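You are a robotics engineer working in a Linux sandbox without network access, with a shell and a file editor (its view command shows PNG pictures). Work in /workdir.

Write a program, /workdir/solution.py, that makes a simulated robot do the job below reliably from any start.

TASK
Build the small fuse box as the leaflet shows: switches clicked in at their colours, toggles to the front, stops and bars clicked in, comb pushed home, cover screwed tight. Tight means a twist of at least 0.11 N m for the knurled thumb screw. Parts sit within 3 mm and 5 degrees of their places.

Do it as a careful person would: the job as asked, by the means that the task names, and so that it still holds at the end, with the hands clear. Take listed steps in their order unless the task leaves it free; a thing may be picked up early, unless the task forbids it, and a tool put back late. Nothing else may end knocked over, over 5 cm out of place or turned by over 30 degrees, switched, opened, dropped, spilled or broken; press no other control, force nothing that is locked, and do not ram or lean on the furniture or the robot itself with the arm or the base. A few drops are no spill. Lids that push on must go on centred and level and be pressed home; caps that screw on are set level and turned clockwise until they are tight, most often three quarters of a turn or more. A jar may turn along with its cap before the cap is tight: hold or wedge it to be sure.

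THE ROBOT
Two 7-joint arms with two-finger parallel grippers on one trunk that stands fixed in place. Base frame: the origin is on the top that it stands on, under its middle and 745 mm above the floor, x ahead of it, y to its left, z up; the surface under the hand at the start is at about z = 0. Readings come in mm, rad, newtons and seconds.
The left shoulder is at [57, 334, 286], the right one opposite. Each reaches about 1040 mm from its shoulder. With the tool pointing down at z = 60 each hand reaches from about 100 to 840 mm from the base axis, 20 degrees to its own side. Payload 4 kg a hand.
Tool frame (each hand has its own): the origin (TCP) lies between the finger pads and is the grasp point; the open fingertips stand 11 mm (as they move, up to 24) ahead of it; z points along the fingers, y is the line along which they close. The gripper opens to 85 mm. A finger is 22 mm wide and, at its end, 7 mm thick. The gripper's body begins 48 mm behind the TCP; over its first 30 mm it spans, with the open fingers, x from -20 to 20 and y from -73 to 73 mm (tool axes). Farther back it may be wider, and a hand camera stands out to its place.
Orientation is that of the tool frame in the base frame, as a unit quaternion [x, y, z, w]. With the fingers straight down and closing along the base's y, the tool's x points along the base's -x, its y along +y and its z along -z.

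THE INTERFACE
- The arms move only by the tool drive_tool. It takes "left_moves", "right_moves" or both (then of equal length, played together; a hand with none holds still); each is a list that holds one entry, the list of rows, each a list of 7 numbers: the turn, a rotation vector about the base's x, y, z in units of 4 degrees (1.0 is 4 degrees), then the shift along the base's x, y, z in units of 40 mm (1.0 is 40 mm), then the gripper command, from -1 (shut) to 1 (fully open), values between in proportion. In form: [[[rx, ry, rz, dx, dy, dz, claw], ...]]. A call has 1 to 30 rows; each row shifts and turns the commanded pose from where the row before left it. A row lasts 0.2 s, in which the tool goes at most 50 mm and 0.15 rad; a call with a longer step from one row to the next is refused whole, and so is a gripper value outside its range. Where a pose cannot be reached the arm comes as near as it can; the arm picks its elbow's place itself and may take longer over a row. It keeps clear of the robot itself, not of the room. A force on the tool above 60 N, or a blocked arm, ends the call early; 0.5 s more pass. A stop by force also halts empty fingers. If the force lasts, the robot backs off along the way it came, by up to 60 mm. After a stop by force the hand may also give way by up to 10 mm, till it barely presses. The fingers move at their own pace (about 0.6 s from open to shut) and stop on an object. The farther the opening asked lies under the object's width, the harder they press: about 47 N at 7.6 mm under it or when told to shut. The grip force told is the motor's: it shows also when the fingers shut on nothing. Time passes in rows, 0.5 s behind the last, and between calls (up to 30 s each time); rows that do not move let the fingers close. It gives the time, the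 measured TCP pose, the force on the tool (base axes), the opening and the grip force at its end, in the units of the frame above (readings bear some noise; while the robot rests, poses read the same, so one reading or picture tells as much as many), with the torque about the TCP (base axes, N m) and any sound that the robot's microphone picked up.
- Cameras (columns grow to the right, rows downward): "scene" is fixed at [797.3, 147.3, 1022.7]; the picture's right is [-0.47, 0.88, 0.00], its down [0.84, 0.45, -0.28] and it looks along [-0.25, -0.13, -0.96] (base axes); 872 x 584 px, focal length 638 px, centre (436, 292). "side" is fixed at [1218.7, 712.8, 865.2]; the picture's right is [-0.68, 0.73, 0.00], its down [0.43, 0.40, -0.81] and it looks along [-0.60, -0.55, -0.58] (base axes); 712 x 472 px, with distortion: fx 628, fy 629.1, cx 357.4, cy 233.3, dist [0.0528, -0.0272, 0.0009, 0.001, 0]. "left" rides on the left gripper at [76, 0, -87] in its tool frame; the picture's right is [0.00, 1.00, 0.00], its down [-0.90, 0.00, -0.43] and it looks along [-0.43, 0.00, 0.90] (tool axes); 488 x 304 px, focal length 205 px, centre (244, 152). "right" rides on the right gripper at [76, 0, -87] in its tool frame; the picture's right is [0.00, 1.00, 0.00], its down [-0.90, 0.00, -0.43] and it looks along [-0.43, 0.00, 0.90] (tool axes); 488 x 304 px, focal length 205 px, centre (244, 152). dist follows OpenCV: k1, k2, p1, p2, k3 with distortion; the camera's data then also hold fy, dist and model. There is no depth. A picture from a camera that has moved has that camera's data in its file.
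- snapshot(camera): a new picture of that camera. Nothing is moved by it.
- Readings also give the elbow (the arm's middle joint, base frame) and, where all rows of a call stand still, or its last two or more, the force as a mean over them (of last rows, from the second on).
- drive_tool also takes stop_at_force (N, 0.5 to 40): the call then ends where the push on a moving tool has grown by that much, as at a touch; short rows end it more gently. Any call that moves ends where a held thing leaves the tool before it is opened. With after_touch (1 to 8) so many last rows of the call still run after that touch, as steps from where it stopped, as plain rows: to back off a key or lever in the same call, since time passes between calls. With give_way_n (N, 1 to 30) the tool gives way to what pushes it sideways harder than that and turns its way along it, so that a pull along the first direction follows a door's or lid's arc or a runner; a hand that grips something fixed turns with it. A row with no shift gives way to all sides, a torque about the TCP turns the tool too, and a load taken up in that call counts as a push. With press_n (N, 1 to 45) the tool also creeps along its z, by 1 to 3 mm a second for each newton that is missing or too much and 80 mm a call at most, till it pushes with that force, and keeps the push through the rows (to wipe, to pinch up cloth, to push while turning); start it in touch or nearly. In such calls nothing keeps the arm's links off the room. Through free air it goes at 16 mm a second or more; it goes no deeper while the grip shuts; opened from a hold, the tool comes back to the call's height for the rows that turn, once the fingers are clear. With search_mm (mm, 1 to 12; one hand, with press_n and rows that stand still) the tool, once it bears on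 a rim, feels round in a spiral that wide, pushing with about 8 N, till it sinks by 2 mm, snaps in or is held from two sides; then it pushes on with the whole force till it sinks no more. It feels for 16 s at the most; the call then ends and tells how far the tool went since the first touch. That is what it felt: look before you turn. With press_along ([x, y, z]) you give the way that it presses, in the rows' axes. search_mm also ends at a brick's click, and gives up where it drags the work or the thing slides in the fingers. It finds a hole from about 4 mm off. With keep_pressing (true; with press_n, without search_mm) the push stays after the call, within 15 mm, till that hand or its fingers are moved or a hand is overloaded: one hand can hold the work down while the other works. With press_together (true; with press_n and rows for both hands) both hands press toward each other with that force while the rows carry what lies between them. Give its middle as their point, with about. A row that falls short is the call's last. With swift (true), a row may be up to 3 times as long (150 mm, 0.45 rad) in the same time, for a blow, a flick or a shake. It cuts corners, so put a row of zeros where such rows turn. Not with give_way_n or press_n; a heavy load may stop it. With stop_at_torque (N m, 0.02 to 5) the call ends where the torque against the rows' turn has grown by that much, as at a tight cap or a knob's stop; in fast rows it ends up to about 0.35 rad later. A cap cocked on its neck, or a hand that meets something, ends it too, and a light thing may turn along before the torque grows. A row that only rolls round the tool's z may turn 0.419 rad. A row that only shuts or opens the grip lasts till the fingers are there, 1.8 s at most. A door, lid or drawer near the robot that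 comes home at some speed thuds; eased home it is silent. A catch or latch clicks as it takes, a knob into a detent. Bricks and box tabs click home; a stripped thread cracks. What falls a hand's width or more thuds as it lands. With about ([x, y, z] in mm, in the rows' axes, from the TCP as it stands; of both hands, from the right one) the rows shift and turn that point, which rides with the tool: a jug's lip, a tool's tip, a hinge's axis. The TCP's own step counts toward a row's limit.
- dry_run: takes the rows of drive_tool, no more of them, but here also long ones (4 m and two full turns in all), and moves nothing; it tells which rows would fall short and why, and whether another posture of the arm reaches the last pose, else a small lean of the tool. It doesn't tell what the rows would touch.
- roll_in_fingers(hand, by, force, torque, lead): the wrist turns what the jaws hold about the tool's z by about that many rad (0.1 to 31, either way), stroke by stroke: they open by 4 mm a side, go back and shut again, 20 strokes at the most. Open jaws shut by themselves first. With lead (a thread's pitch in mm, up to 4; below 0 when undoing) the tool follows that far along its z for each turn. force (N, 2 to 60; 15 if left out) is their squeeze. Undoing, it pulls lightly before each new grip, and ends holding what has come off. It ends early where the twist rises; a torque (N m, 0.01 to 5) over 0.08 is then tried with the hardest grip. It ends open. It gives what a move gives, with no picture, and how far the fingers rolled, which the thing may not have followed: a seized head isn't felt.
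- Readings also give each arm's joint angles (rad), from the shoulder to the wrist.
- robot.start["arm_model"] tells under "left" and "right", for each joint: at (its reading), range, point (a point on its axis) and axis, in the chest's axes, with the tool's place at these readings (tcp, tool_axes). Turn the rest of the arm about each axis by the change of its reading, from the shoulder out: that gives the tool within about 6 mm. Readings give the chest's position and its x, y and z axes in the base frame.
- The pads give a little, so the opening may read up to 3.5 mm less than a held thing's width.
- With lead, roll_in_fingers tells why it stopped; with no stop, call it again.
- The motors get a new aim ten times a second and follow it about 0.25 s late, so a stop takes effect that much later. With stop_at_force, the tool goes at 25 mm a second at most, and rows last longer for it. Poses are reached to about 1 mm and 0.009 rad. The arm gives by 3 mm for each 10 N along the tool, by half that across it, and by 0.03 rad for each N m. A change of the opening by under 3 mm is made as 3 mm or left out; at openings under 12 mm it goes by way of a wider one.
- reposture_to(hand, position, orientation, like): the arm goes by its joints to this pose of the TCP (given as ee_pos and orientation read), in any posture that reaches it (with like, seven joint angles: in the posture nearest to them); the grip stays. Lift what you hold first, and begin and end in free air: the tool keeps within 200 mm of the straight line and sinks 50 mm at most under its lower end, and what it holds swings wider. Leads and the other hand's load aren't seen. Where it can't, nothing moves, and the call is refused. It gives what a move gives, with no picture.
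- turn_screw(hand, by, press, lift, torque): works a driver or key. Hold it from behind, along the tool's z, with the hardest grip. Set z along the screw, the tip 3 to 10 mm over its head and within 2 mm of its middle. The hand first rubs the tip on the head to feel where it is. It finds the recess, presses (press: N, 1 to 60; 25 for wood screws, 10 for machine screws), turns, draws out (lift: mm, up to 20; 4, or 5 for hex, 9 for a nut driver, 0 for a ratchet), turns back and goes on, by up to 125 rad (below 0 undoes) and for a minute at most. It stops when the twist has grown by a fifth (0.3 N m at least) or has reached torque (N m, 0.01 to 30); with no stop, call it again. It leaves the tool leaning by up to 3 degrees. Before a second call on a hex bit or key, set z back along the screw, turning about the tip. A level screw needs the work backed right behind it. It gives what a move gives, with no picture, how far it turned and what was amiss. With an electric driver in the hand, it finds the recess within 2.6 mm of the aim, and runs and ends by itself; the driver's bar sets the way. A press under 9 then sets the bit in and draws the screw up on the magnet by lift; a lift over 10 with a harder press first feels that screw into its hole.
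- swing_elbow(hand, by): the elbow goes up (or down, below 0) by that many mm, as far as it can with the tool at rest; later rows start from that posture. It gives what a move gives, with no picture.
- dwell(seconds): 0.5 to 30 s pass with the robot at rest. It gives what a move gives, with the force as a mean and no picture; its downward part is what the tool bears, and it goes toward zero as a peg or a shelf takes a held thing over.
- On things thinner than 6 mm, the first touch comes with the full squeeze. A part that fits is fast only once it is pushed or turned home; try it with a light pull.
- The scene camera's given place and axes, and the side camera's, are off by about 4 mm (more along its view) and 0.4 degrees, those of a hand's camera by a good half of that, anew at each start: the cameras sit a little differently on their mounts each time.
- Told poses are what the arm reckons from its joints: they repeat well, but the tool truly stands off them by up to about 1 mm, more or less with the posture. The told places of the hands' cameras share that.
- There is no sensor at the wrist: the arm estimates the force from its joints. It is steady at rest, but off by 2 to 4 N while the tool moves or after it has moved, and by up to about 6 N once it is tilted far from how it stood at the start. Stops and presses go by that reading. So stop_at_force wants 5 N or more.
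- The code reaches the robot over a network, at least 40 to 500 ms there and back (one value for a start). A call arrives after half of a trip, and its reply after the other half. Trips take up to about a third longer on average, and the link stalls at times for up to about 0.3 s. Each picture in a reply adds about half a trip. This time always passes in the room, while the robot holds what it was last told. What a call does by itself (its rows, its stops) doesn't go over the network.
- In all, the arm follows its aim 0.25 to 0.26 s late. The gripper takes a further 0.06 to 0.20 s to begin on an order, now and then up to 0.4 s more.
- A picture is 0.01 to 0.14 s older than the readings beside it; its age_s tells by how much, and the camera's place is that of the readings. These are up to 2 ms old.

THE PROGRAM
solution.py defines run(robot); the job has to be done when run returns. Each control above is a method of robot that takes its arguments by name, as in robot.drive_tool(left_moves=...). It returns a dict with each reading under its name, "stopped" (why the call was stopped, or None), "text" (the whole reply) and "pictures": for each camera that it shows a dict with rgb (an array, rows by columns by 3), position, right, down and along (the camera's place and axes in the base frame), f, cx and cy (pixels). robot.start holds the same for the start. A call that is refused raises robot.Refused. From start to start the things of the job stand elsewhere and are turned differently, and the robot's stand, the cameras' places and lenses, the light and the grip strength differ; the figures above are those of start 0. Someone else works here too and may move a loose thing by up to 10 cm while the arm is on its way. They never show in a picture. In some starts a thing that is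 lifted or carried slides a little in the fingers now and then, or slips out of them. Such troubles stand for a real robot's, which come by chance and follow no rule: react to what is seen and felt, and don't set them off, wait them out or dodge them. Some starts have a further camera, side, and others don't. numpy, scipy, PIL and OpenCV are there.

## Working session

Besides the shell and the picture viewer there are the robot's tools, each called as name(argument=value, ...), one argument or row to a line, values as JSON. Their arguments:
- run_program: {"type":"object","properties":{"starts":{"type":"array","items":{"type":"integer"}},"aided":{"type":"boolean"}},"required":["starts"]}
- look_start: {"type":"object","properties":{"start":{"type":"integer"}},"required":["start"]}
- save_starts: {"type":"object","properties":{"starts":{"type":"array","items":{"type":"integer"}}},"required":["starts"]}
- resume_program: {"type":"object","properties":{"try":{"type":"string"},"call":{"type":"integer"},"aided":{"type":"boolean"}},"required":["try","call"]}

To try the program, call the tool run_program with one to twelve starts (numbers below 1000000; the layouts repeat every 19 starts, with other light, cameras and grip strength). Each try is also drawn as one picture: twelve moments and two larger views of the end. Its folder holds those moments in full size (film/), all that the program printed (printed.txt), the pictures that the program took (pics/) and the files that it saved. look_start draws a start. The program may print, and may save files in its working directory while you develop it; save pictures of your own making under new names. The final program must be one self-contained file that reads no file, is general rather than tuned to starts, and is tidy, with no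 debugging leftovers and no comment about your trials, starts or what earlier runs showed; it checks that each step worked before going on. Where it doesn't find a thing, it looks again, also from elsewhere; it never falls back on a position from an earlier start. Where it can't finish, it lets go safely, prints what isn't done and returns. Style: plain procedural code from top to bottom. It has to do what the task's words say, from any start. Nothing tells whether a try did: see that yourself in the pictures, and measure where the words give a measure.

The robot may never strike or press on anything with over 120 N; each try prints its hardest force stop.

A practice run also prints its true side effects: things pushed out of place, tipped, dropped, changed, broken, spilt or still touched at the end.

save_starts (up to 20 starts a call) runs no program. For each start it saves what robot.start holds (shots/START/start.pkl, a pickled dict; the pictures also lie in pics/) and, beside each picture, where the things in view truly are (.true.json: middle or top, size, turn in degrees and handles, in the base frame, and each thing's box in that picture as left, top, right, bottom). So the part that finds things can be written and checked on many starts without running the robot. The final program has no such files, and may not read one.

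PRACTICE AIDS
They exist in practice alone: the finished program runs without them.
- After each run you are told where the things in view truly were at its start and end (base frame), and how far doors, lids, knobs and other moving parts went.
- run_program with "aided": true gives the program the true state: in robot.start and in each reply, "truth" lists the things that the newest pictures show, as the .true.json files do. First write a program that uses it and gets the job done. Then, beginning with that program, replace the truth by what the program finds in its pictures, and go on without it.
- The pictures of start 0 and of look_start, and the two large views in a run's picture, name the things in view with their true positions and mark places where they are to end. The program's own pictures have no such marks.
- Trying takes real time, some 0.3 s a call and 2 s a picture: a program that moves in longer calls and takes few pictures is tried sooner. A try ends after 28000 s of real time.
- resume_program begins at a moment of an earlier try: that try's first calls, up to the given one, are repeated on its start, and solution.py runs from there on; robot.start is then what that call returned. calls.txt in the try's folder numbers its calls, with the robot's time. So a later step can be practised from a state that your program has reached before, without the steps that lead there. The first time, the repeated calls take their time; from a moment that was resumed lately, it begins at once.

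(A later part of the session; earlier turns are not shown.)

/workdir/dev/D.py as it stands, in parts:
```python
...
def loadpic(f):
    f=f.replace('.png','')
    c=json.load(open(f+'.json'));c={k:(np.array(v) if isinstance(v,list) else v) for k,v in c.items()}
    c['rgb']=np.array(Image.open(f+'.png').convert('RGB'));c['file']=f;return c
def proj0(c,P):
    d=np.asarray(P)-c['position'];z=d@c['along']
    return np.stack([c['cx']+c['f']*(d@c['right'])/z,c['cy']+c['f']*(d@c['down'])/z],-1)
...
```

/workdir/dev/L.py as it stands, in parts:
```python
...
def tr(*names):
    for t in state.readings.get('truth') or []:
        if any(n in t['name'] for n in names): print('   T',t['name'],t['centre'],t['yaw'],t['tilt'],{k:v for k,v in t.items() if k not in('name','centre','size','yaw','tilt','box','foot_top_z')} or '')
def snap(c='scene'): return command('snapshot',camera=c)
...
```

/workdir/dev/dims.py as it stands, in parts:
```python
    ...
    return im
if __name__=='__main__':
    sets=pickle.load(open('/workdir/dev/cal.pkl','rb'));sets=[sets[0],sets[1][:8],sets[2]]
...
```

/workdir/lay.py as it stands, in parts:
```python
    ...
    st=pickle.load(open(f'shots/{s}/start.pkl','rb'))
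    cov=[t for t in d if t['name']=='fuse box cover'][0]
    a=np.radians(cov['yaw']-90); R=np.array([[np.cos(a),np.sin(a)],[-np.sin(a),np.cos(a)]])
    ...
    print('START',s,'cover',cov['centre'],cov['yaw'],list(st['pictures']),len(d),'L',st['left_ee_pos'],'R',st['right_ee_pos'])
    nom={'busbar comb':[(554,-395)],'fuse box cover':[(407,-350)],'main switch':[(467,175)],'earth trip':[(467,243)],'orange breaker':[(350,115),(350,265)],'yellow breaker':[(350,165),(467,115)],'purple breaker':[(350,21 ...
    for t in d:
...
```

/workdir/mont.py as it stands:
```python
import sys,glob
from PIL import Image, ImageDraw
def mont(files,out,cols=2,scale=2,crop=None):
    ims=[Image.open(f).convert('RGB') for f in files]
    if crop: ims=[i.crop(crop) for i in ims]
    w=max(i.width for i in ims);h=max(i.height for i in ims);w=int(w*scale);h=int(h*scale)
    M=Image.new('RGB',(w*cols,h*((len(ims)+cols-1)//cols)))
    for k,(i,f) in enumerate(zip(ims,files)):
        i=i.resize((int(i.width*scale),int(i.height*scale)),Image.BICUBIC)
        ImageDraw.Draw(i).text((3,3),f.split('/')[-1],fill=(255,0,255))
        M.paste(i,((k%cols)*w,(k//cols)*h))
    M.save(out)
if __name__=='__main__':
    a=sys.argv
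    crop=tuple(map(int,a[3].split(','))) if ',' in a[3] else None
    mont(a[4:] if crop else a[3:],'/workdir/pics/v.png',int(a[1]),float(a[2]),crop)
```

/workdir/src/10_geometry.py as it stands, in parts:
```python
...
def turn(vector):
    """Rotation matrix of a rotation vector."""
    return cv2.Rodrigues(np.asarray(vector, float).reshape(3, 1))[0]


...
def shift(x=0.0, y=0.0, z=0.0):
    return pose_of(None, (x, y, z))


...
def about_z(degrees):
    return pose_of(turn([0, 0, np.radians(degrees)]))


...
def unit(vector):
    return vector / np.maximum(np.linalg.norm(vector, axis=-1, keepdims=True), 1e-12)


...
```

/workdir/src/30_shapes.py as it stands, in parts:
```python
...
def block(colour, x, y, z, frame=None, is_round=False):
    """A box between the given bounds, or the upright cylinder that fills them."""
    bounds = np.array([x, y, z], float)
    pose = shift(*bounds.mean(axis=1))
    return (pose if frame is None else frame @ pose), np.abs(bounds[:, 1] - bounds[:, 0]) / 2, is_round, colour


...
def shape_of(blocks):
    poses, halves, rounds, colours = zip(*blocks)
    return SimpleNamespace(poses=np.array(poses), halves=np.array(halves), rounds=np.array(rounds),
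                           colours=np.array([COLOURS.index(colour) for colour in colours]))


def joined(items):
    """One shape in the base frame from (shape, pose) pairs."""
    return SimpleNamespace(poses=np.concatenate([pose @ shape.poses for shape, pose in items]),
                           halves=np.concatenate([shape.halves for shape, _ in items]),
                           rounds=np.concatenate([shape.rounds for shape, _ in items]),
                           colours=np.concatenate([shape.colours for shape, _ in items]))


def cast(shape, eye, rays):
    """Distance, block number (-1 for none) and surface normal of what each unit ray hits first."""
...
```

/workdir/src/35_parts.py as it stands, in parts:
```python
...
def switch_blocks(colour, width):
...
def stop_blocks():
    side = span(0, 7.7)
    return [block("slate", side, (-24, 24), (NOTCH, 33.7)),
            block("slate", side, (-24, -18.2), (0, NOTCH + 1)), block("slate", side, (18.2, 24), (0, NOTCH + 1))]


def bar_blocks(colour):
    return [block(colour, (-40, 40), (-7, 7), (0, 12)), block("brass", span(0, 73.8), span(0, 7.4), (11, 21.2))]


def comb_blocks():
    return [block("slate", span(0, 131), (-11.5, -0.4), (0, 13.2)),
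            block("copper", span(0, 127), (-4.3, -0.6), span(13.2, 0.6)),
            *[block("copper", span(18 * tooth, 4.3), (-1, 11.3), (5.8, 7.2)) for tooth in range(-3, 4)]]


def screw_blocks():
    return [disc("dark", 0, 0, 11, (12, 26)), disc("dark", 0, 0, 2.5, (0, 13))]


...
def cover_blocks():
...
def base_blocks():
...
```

```bash
cd /workdir
python3 mont.py 3 0.72 shots/{1,2,3,4,5,6,13,20,23,27,31,35}/pics/000_scene.png
```

```text
(no output)
```

View /workdir/pics/v.png

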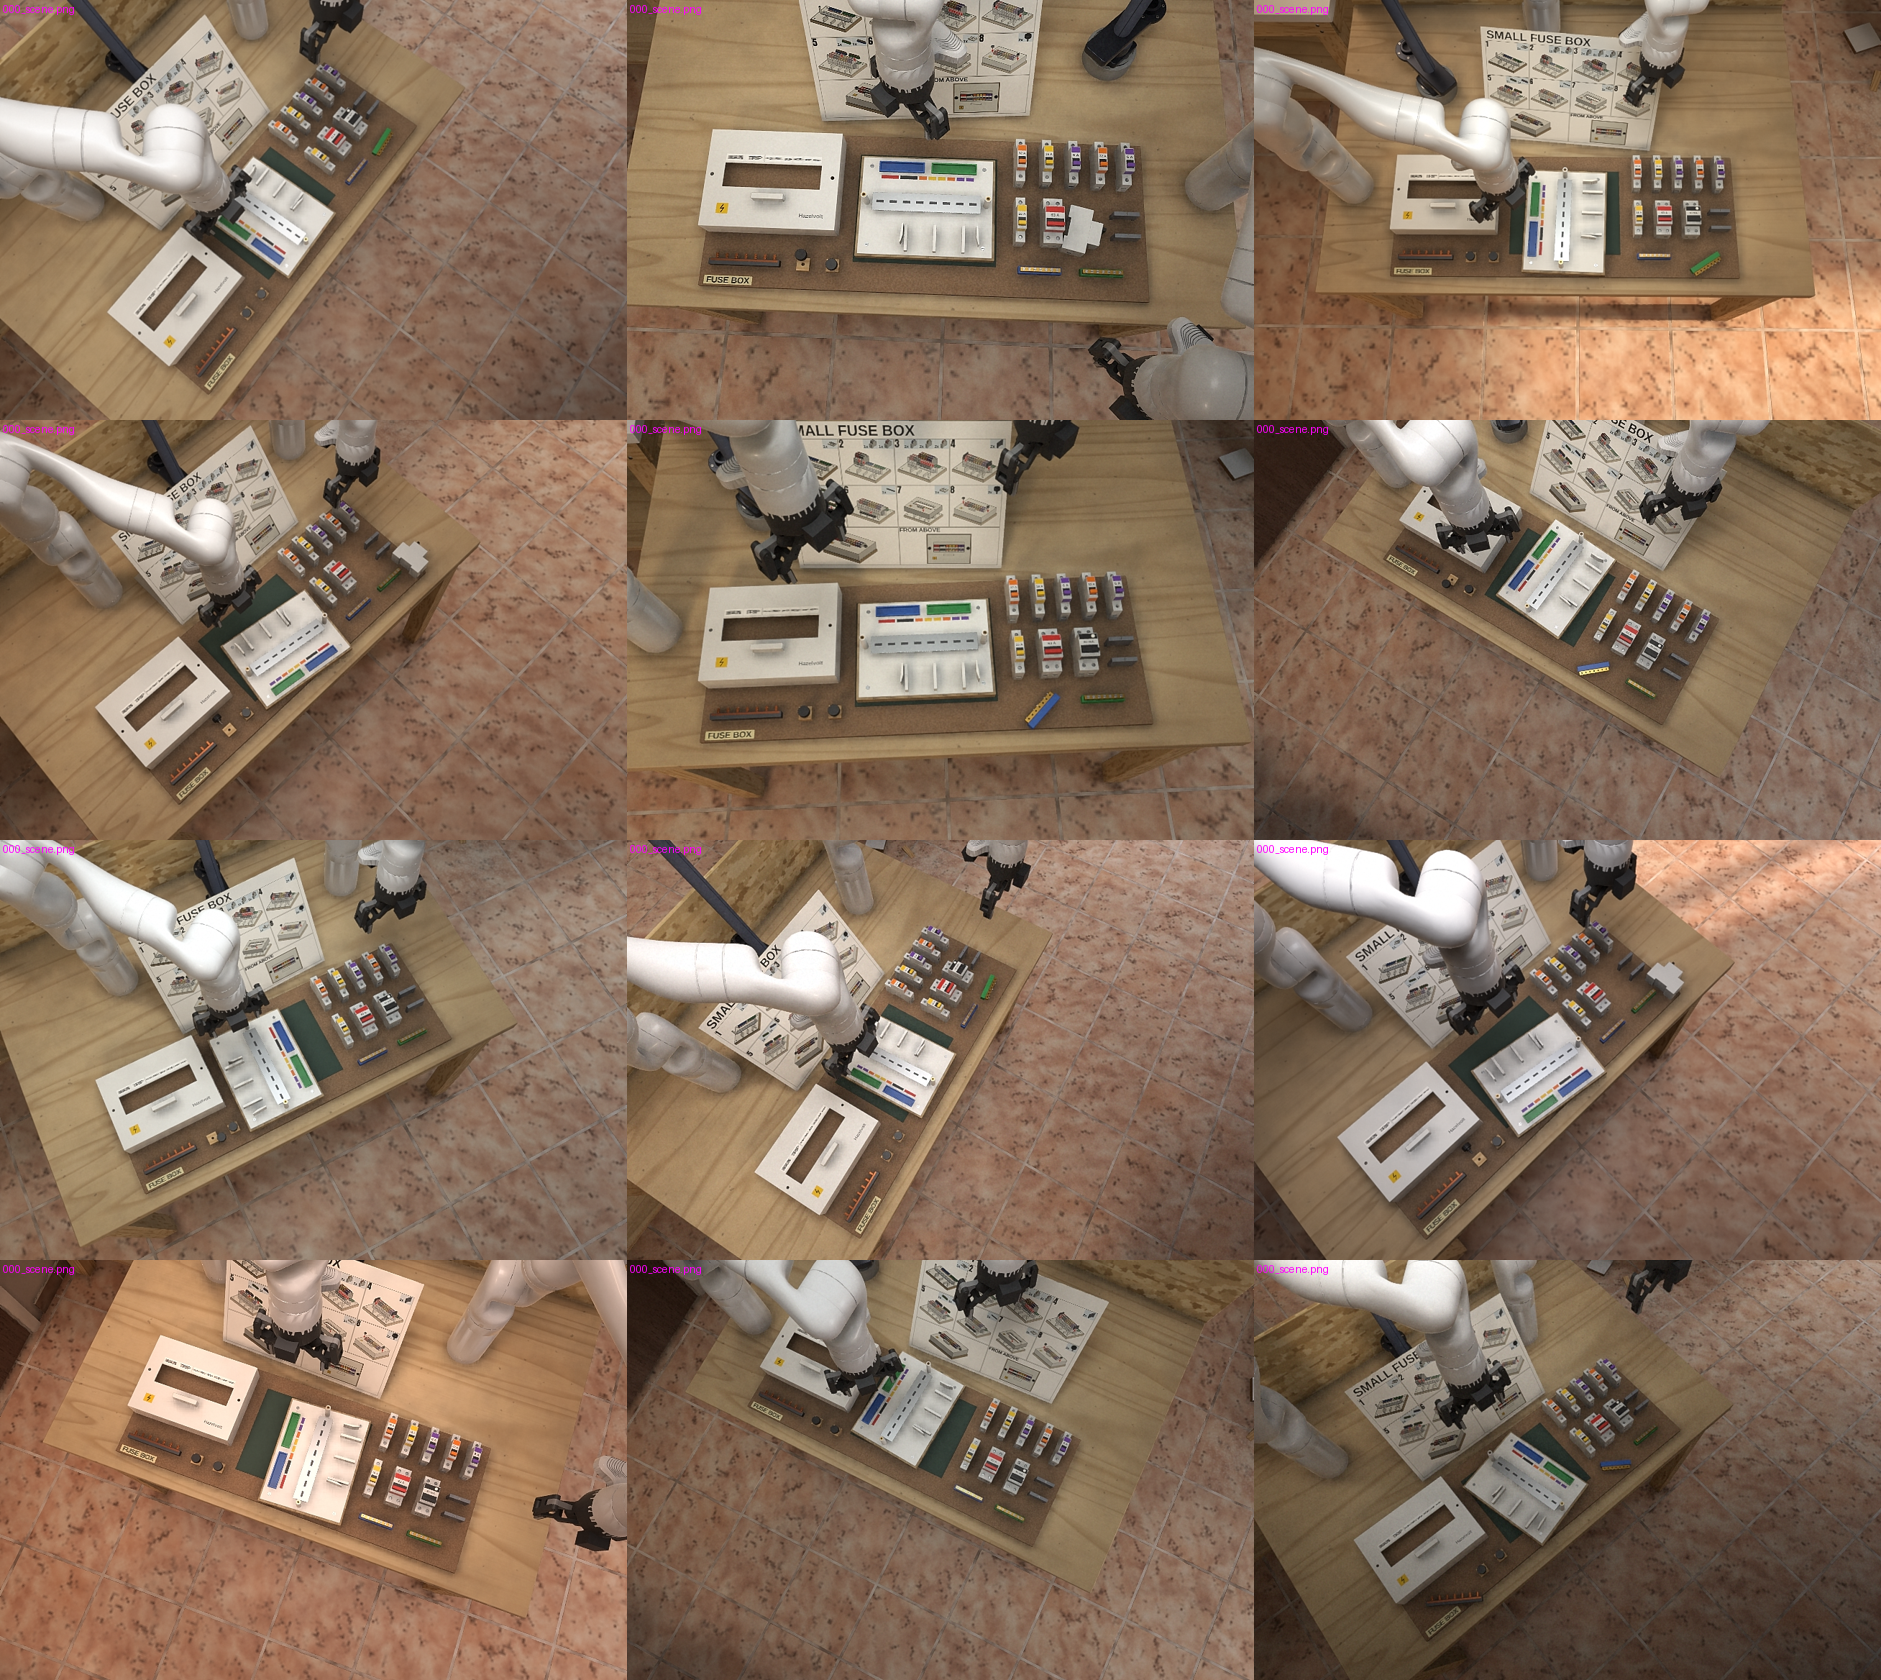

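```bash
cd /workdir
cat > dev/stats.py <<'EOF'
from D import *
COLOURS+=[c for c in ('mat','table','pad') if c not in COLOURS]
SH={'fuse box base':base_blocks(),'busbar comb':comb_blocks(),'fuse box cover':cover_blocks(),'main switch':switch_blocks('red',36),'earth trip':switch_blocks('dark',36),
 'orange breaker':switch_blocks('orange',18),'yellow breaker':switch_blocks('yellow',18),'purple breaker':switch_blocks('purple',18),'rail end stop':stop_blocks(),'neutral bar':bar_blocks('blue'),'earth bar':bar_blocks('green'),'knurled thumb screw':screw_blocks()}
SH={k:shape_of(v) for k,v in SH.items()}
def truth(s):
    T=json.load(open(f'/workdir/shots/{s}/pics/000_scene.true.json'))['things']
    ms=[t for t in T if t['name']=='main switch'][0]
    M=shift(*ms['centre'][:2],0)@about_z(ms['yaw']-90)@shift(-467,-175)
    return T,M
def world(s):
    T,M=truth(s);W=[]
    for t in T:
        if t['tilt']>10: continue
        W.append((SH[t['name']],shift(*t['centre'][:2],t['foot_top_z'][0])@about_z(t['yaw'])))
    W.append((shape_of([block('mat',(285,600),(-480,350),(5,9))]),M))
    W.append((shape_of([block('table',(240,640),(-560,420),(0,5))]),M))
    return W
if __name__=='__main__':
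    for s in range(39):
        W=joined(world(s))
        for cam in('scene','left','right'):
            c=loadpic(f'/workdir/shots/{s}/pics/000_{cam}')
            h,w=c['rgb'].shape[:2];k=2
            v,u=np.mgrid[0:(h if cam=='scene' else 175):k,0:w:k]
            rays=unit(c['along']+np.outer((u.ravel()+.5-c['cx'])/c['f'],c['right'])+np.outer((v.ravel()+.5-c['cy'])/c['f'],c['down']))
            n=np.concatenate([cast(W,c['position'],rays[i:i+20000])[1] for i in range(0,len(rays),20000)])
            lab=np.where(n<0,-1,W.colours[n]);px=c['rgb'][v.ravel(),u.ravel()].astype(float)
            out=[]
            m=np.median(px[lab==COLOURS.index('mat')],0)
            for name in('table','white','blue','green'):
                q=px[lab==COLOURS.index(name)]
                out.append(f'{name} {np.round(np.log((np.median(q,0)+5)/(m+5)),2) if len(q)>30 else None}')
            print(s,cam,m,np.round(np.log([(m[0]+5)/(m[1]+5),(m[1]+5)/(m[2]+5)]),2),*out)
EOF
cd dev; python3 stats.py 2>/dev/null | awk 'NR<=66'
```

```text
0 scene [95. 75. 59.] [0.22 0.22] table [0.43 0.5  0.44] white [0.73 0.94 1.11] blue [-0.38  0.11  0.76] green [-0.48  0.22 -0.02]
0 left [76. 71. 57.] [0.06 0.2 ] table [0.53 0.43 0.33] white [0.88 0.95 1.1 ] blue [-0.34 -0.14  0.14] green [-0.41 -0.03 -0.21]
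0 right [112.  93.  73.] [0.18 0.23] table [0.39 0.44 0.37] white [0.72 0.91 1.1 ] blue [-0.42  0.09  0.77] green [-0.57  0.18 -0.03]
1 scene [100.  78.  60.] [0.24 0.24] table [0.42 0.48 0.44] white [0.72 0.91 1.1 ] blue [-0.13  0.24  0.84] green [-0.51  0.2   0.02]
1 left [88. 74. 60.] [0.16 0.2 ] table [0.45 0.48 0.44] white [0.77 0.93 1.11] blue [-0.58 -0.11  0.61] green [-0.82  0.14 -0.22]
1 right [83. 65. 50.] [0.23 0.24] table [0.53 0.57 0.51] white [0.76 0.95 1.13] blue [-0.37  0.12  0.82] green [-0.32  0.28  0.2 ]
2 scene [99. 78. 59.] [0.23 0.26] table [0.39 0.44 0.41] white [0.76 0.96 1.17] blue [-0.42  0.06  0.78] green [-0.42  0.38  0.15]
2 left [117.  92.  70.] [0.23 0.26] table [0.35 0.42 0.4 ] white [0.47 0.69 0.91] blue [-0.41 -0.3  -0.12] green None
2 right [99. 78. 62.] [0.23 0.21] table [0.28 0.37 0.34] white [0.65 0.87 1.07] blue [-0.4   0.02  0.66] green [-0.13  0.49  0.4 ]
3 scene [98. 77. 57.] [0.23 0.28] table [0.4  0.42 0.38] white [0.69 0.86 1.03] blue [-0.06  0.19  0.83] green [-0.28  0.43  0.27]
3 left [101.  82.  64.] [0.2  0.23] table [0.42 0.5  0.48] white [0.69 0.88 1.05] blue [-0.28  0.06  0.69] green [-0.59  0.29 -0.04]
3 right [82. 62. 46.] [0.26 0.27] table [0.52 0.57 0.53] white [0.73 0.93 1.12] blue [-0.18  0.28  0.91] green [-0.15  0.54  0.42]
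4 scene [93. 71. 54.] [0.25 0.25] table [0.45 0.49 0.44] white [0.78 0.97 1.15] blue [-0.17  0.27  0.9 ] green [-0.05  0.56  0.47]
4 left [98. 79. 65.] [0.2  0.18] table [0.38 0.41 0.34] white [0.73 0.93 1.07] blue [-0.49 -0.09  0.16] green [-0.45  0.18 -0.06]
4 right [94. 74. 57.] [0.23 0.24] table [0.51 0.54 0.47] white [0.77 0.95 1.14] blue [-0.93 -0.52  0.07] green [-0.93 -0.33 -0.63]
5 scene [101.  79.  58.] [0.23 0.29] table [0.33 0.39 0.37] white [0.64 0.83 1.03] blue [-0.52  0.1   0.87] green [-0.31  0.44  0.16]
5 left [114.5  92.   69. ] [0.21 0.27] table [0.35 0.42 0.41] white [0.62 0.81 1.02] blue [-0.48  0.03  0.75] green [-0.21  0.45  0.32]
5 right [102.  82.  63.] [0.21 0.25] table [0.42 0.47 0.42] white [0.66 0.86 1.05] blue [-0.29  0.19  0.85] green [-0.49  0.42  0.16]
6 scene [94. 74. 56.] [0.23 0.26] table [0.41 0.47 0.45] white [0.6  0.79 1.  ] blue [-0.42  0.07  0.79] green [-0.22  0.44  0.18]
6 left [66. 53. 42.] [0.2  0.21] table [0.62 0.68 0.6 ] white [0.97 1.16 1.3 ] blue [-0.33  0.16  0.81] green [-0.35  0.55  0.18]
6 right [86. 67. 50.] [0.23 0.27] table [0.53 0.59 0.55] white [0.76 0.96 1.15] blue [-0.14  0.27  0.88] green [-0.23  0.54  0.31]
7 scene [137. 107.  88.] [0.24 0.19] table [0.39 0.46 0.43] white [0.57 0.77 0.94] blue [0.39 0.23 0.7 ] green [0.2  0.5  0.51]
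7 left [138. 108.  84.] [0.24 0.24] table [0.35 0.41 0.42] white [0.58 0.78 0.98] blue None green [-0.15  0.39  0.2 ]
7 right [118.  92.  76.] [0.24 0.18] table [0.48 0.58 0.53] white [0.65 0.88 1.03] blue [-0.28  0.24  0.85] green [-0.21  0.55  0.36]
8 scene [88. 71. 55.] [0.2  0.24] table [0.43 0.49 0.45] white [0.76 0.96 1.15] blue [-0.19  0.23  0.88] green [-0.34  0.44  0.15]
8 left [95. 79. 63.] [0.17 0.21] table [0.41 0.46 0.42] white [0.74 0.93 1.09] blue [-0.16  0.05  0.73] green [-0.3   0.41  0.06]
8 right [89. 72. 55.] [0.2  0.25] table [0.45 0.5  0.47] white [0.76 0.95 1.15] blue [-0.43  0.01  0.73] green [-0.04  0.53  0.43]
9 scene [85. 65. 50.] [0.25 0.24] table [0.46 0.5  0.44] white [0.77 0.96 1.1 ] blue [-0.41  0.17  0.88] green [-0.33  0.57  0.3 ]
9 left [92. 77. 66.] [0.17 0.14] table [0.55 0.59 0.49] white [0.8  0.95 1.06] blue [-0.39  0.12  0.75] green [-0.17  0.52  0.19]
9 right [94. 76. 59.] [0.2  0.24] table [0.49 0.55 0.5 ] white [0.7  0.9  1.07] blue [-0.38  0.17  0.86] green [-0.48  0.49  0.19]
10 scene [95. 77. 62.] [0.2 0.2] table [0.46 0.46 0.4 ] white [0.75 0.91 1.05] blue [0.14 0.45 0.94] green [0.11 0.6  0.47]
10 left [74. 71. 60.] [0.04 0.16] table [0.72 0.59 0.46] white [0.98 0.96 1.05] blue [-0.08  0.18  0.75] green None
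10 right [84. 74. 61.] [0.12 0.18] table [0.62 0.56 0.45] white [0.82 0.89 1.01] blue None green [-0.33  0.43  0.08]
11 scene [87. 67. 52.] [0.25 0.23] table [0.43 0.49 0.48] white [0.71 0.92 1.12] blue [-0.32  0.15  0.85] green [-0.61  0.19 -0.07]
11 left [90. 68. 52.] [0.26 0.25] table [0.46 0.51 0.49] white [0.77 0.97 1.17] blue [-0.7  -0.06  0.61] green [-0.61 -0.24 -0.71]
11 right [84. 64. 49.] [0.25 0.25] table [0.41 0.47 0.44] white [0.67 0.88 1.09] blue [-0.35  0.12  0.84] green [-0.28  0.32  0.25]
12 scene [96. 78. 65.] [0.2  0.17] table [0.42 0.48 0.42] white [0.69 0.87 1.02] blue [-0.21  0.06  0.43] green [0.44 0.62 0.82]
12 left [88. 73. 61.] [0.18 0.17] table [0.57 0.6  0.5 ] white [0.82 0.97 1.08] blue [-0.46 -0.01  0.62] green [-0.49  0.39 -0.02]
12 right [104.  86.  71.] [0.18 0.18] table [0.49 0.55 0.49] white [0.73 0.92 1.07] blue [-0.18  0.19  0.72] green [-0.21  0.47  0.25]
13 scene [101.  81.  63.] [0.21 0.23] table [0.41 0.47 0.42] white [0.7  0.9  1.09] blue [-0.37  0.12  0.83] green [-0.19  0.48  0.32]
13 left [103.  86.  72.] [0.17 0.17] table [0.42 0.47 0.41] white [0.59 0.75 0.9 ] blue [-0.39  0.13  0.81] green [-0.35  0.46  0.16]
13 right [127.  99.  78.] [0.24 0.23] table [0.45 0.51 0.44] white [0.67 0.88 1.04] blue [-0.22  0.22  0.82] green [-0.33  0.41  0.18]
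14 scene [107.  84.  66.] [0.23 0.23] table [0.39 0.47 0.46] white [0.72 0.93 1.14] blue [-0.66 -0.09  0.66] green [-0.5   0.33  0.08]
14 left [113.  91.  71.] [0.21 0.23] table [0.23 0.28 0.26] white [0.76 0.95 1.15] blue [-0.78 -0.1   0.7 ] green [-0.49  0.4   0.09]
14 right [129.  99.  78.] [0.25 0.23] table [0.36 0.44 0.42] white [0.65 0.88 1.08] blue [-0.26  0.13  0.71] green [-0.25  0.42  0.27]
15 scene [122.  93.  69.] [0.26 0.28] table [0.4  0.45 0.43] white [0.68 0.89 1.1 ] blue [-0.77 -0.19  0.45] green [-0.46  0.45  0.16]
15 left [110.  90.  71.] [0.19 0.22] table [0.38 0.42 0.36] white [0.79 0.97 1.16] blue [-0.77 -0.12  0.67] green [-0.26  0.57  0.29]
15 right [112.  89.  69.] [0.22 0.24] table [0.43 0.49 0.45] white [0.64 0.85 1.05] blue [-0.53 -0.12  0.49] green [-0.34  0.43  0.25]
16 scene [95. 77. 60.] [0.2  0.23] table [0.39 0.45 0.42] white [0.73 0.92 1.12] blue [-0.46  0.13  0.87] green [-0.31  0.47  0.23]
16 left [88. 72. 57.] [0.19 0.22] table [0.38 0.42 0.37] white [0.67 0.85 1.04] blue [-0.62  0.04  0.79] green [-0.51  0.36  0.03]
16 right [95. 76. 58.] [0.21 0.25] table [0.43 0.49 0.46] white [0.75 0.93 1.12] blue [-0.16  0.26  0.89] green [-0.4   0.44  0.16]
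17 scene [85. 69. 56.] [0.2  0.19] table [0.43 0.48 0.41] white [0.74 0.95 1.13] blue [-0.49  0.1   0.83] green [-0.31  0.47  0.27]
17 left [89. 72. 60.] [0.2  0.17] table [0.46 0.48 0.38] white [0.78 0.98 1.13] blue [-0.47  0.13  0.8 ] green [-0.45  0.4   0.09]
17 right [92. 76. 62.] [0.18 0.19] table [0.46 0.5  0.45] white [0.75 0.93 1.1 ] blue [-0.23  0.24  0.91] green [-0.39  0.45  0.19]
18 scene [99. 79. 59.] [0.21 0.27] table [0.42 0.48 0.48] white [0.54 0.73 0.96] blue [-0.55  0.    0.74] green [-0.33  0.48  0.25]
18 left [97. 78. 60.] [0.21 0.24] table [0.48 0.55 0.54] white [0.58 0.78 1.  ] blue [-0.6  -0.04  0.73] green [-0.14  0.53  0.4 ]
18 right [92. 73. 54.] [0.22 0.28] table [0.47 0.53 0.52] white [0.62 0.83 1.04] blue [-0.34  0.14  0.84] green [-0.38  0.51  0.24]
19 scene [100.  76.  58.] [0.26 0.25] table [0.39 0.45 0.39] white [0.74 0.93 1.11] blue [-0.27  0.17  0.81] green [-0.51  0.15 -0.08]
19 left [83. 69. 53.] [0.17 0.24] table [0.49 0.45 0.36] white [0.87 0.99 1.16] blue [-0.33 -0.08  0.14] green [-0.27 -0.19 -0.3 ]
19 right [94. 76. 62.] [0.2  0.19] table [0.5  0.55 0.45] white [0.73 0.92 1.07] blue [-0.39  0.11  0.74] green [-0.5   0.19  0.01]
20 scene [106.  83.  63.] [0.23 0.26] table [0.41 0.46 0.43] white [0.72 0.9  1.1 ] blue [-0.07  0.26  0.78] green [-0.04  0.29  0.26]
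20 left [112.  89.  69.] [0.22 0.24] table [0.44 0.48 0.44] white [0.76 0.95 1.13] blue [-0.51 -0.09  0.07] green None
20 right [105.  85.  65.] [0.2  0.25] table [0.56 0.61 0.57] white [0.75 0.94 1.15] blue [-0.32  0.15  0.83] green [-0.25  0.34  0.27]
21 scene [110.  88.  69.] [0.21 0.23] table [0.29 0.36 0.33] white [0.63 0.84 1.05] blue [0.43 0.61 0.87] green [0.73 0.94 1.17]
21 left [113.  91.  72.] [0.21 0.22] table [0.34 0.41 0.38] white [0.69 0.9  1.11] blue [-0.54  0.04  0.75] green [-0.43  0.43  0.18]
21 right [115.  93.  73.] [0.2  0.23] table [0.29 0.36 0.33] white [0.62 0.82 1.03] blue [-0.36  0.06  0.69] green [-0.18  0.45  0.36]
```

```bash
cd /workdir; ls; ls src dev runs
```

```text
cam.py
dev
lay.py
mont.py
pics
runs
shots
solution.py
src
start0
dev:
D.py
L.py
__pycache__
bundle.py
cal.pkl
dims.pkl
dims.py
kin.py
lib0.py
stats.py

runs:
002_start15
003_start15
004_start15
005_start34
007_start15
008_start15
009_start15
010_start15
011_start15
012_start15
013_start15
014_start15
015_start15
016_start15
017_start15
018_start15
019_start15
020_start15

src:
00_head.py
05_colours.py
10_geometry.py
20_arm.py
30_shapes.py
35_parts.py
```

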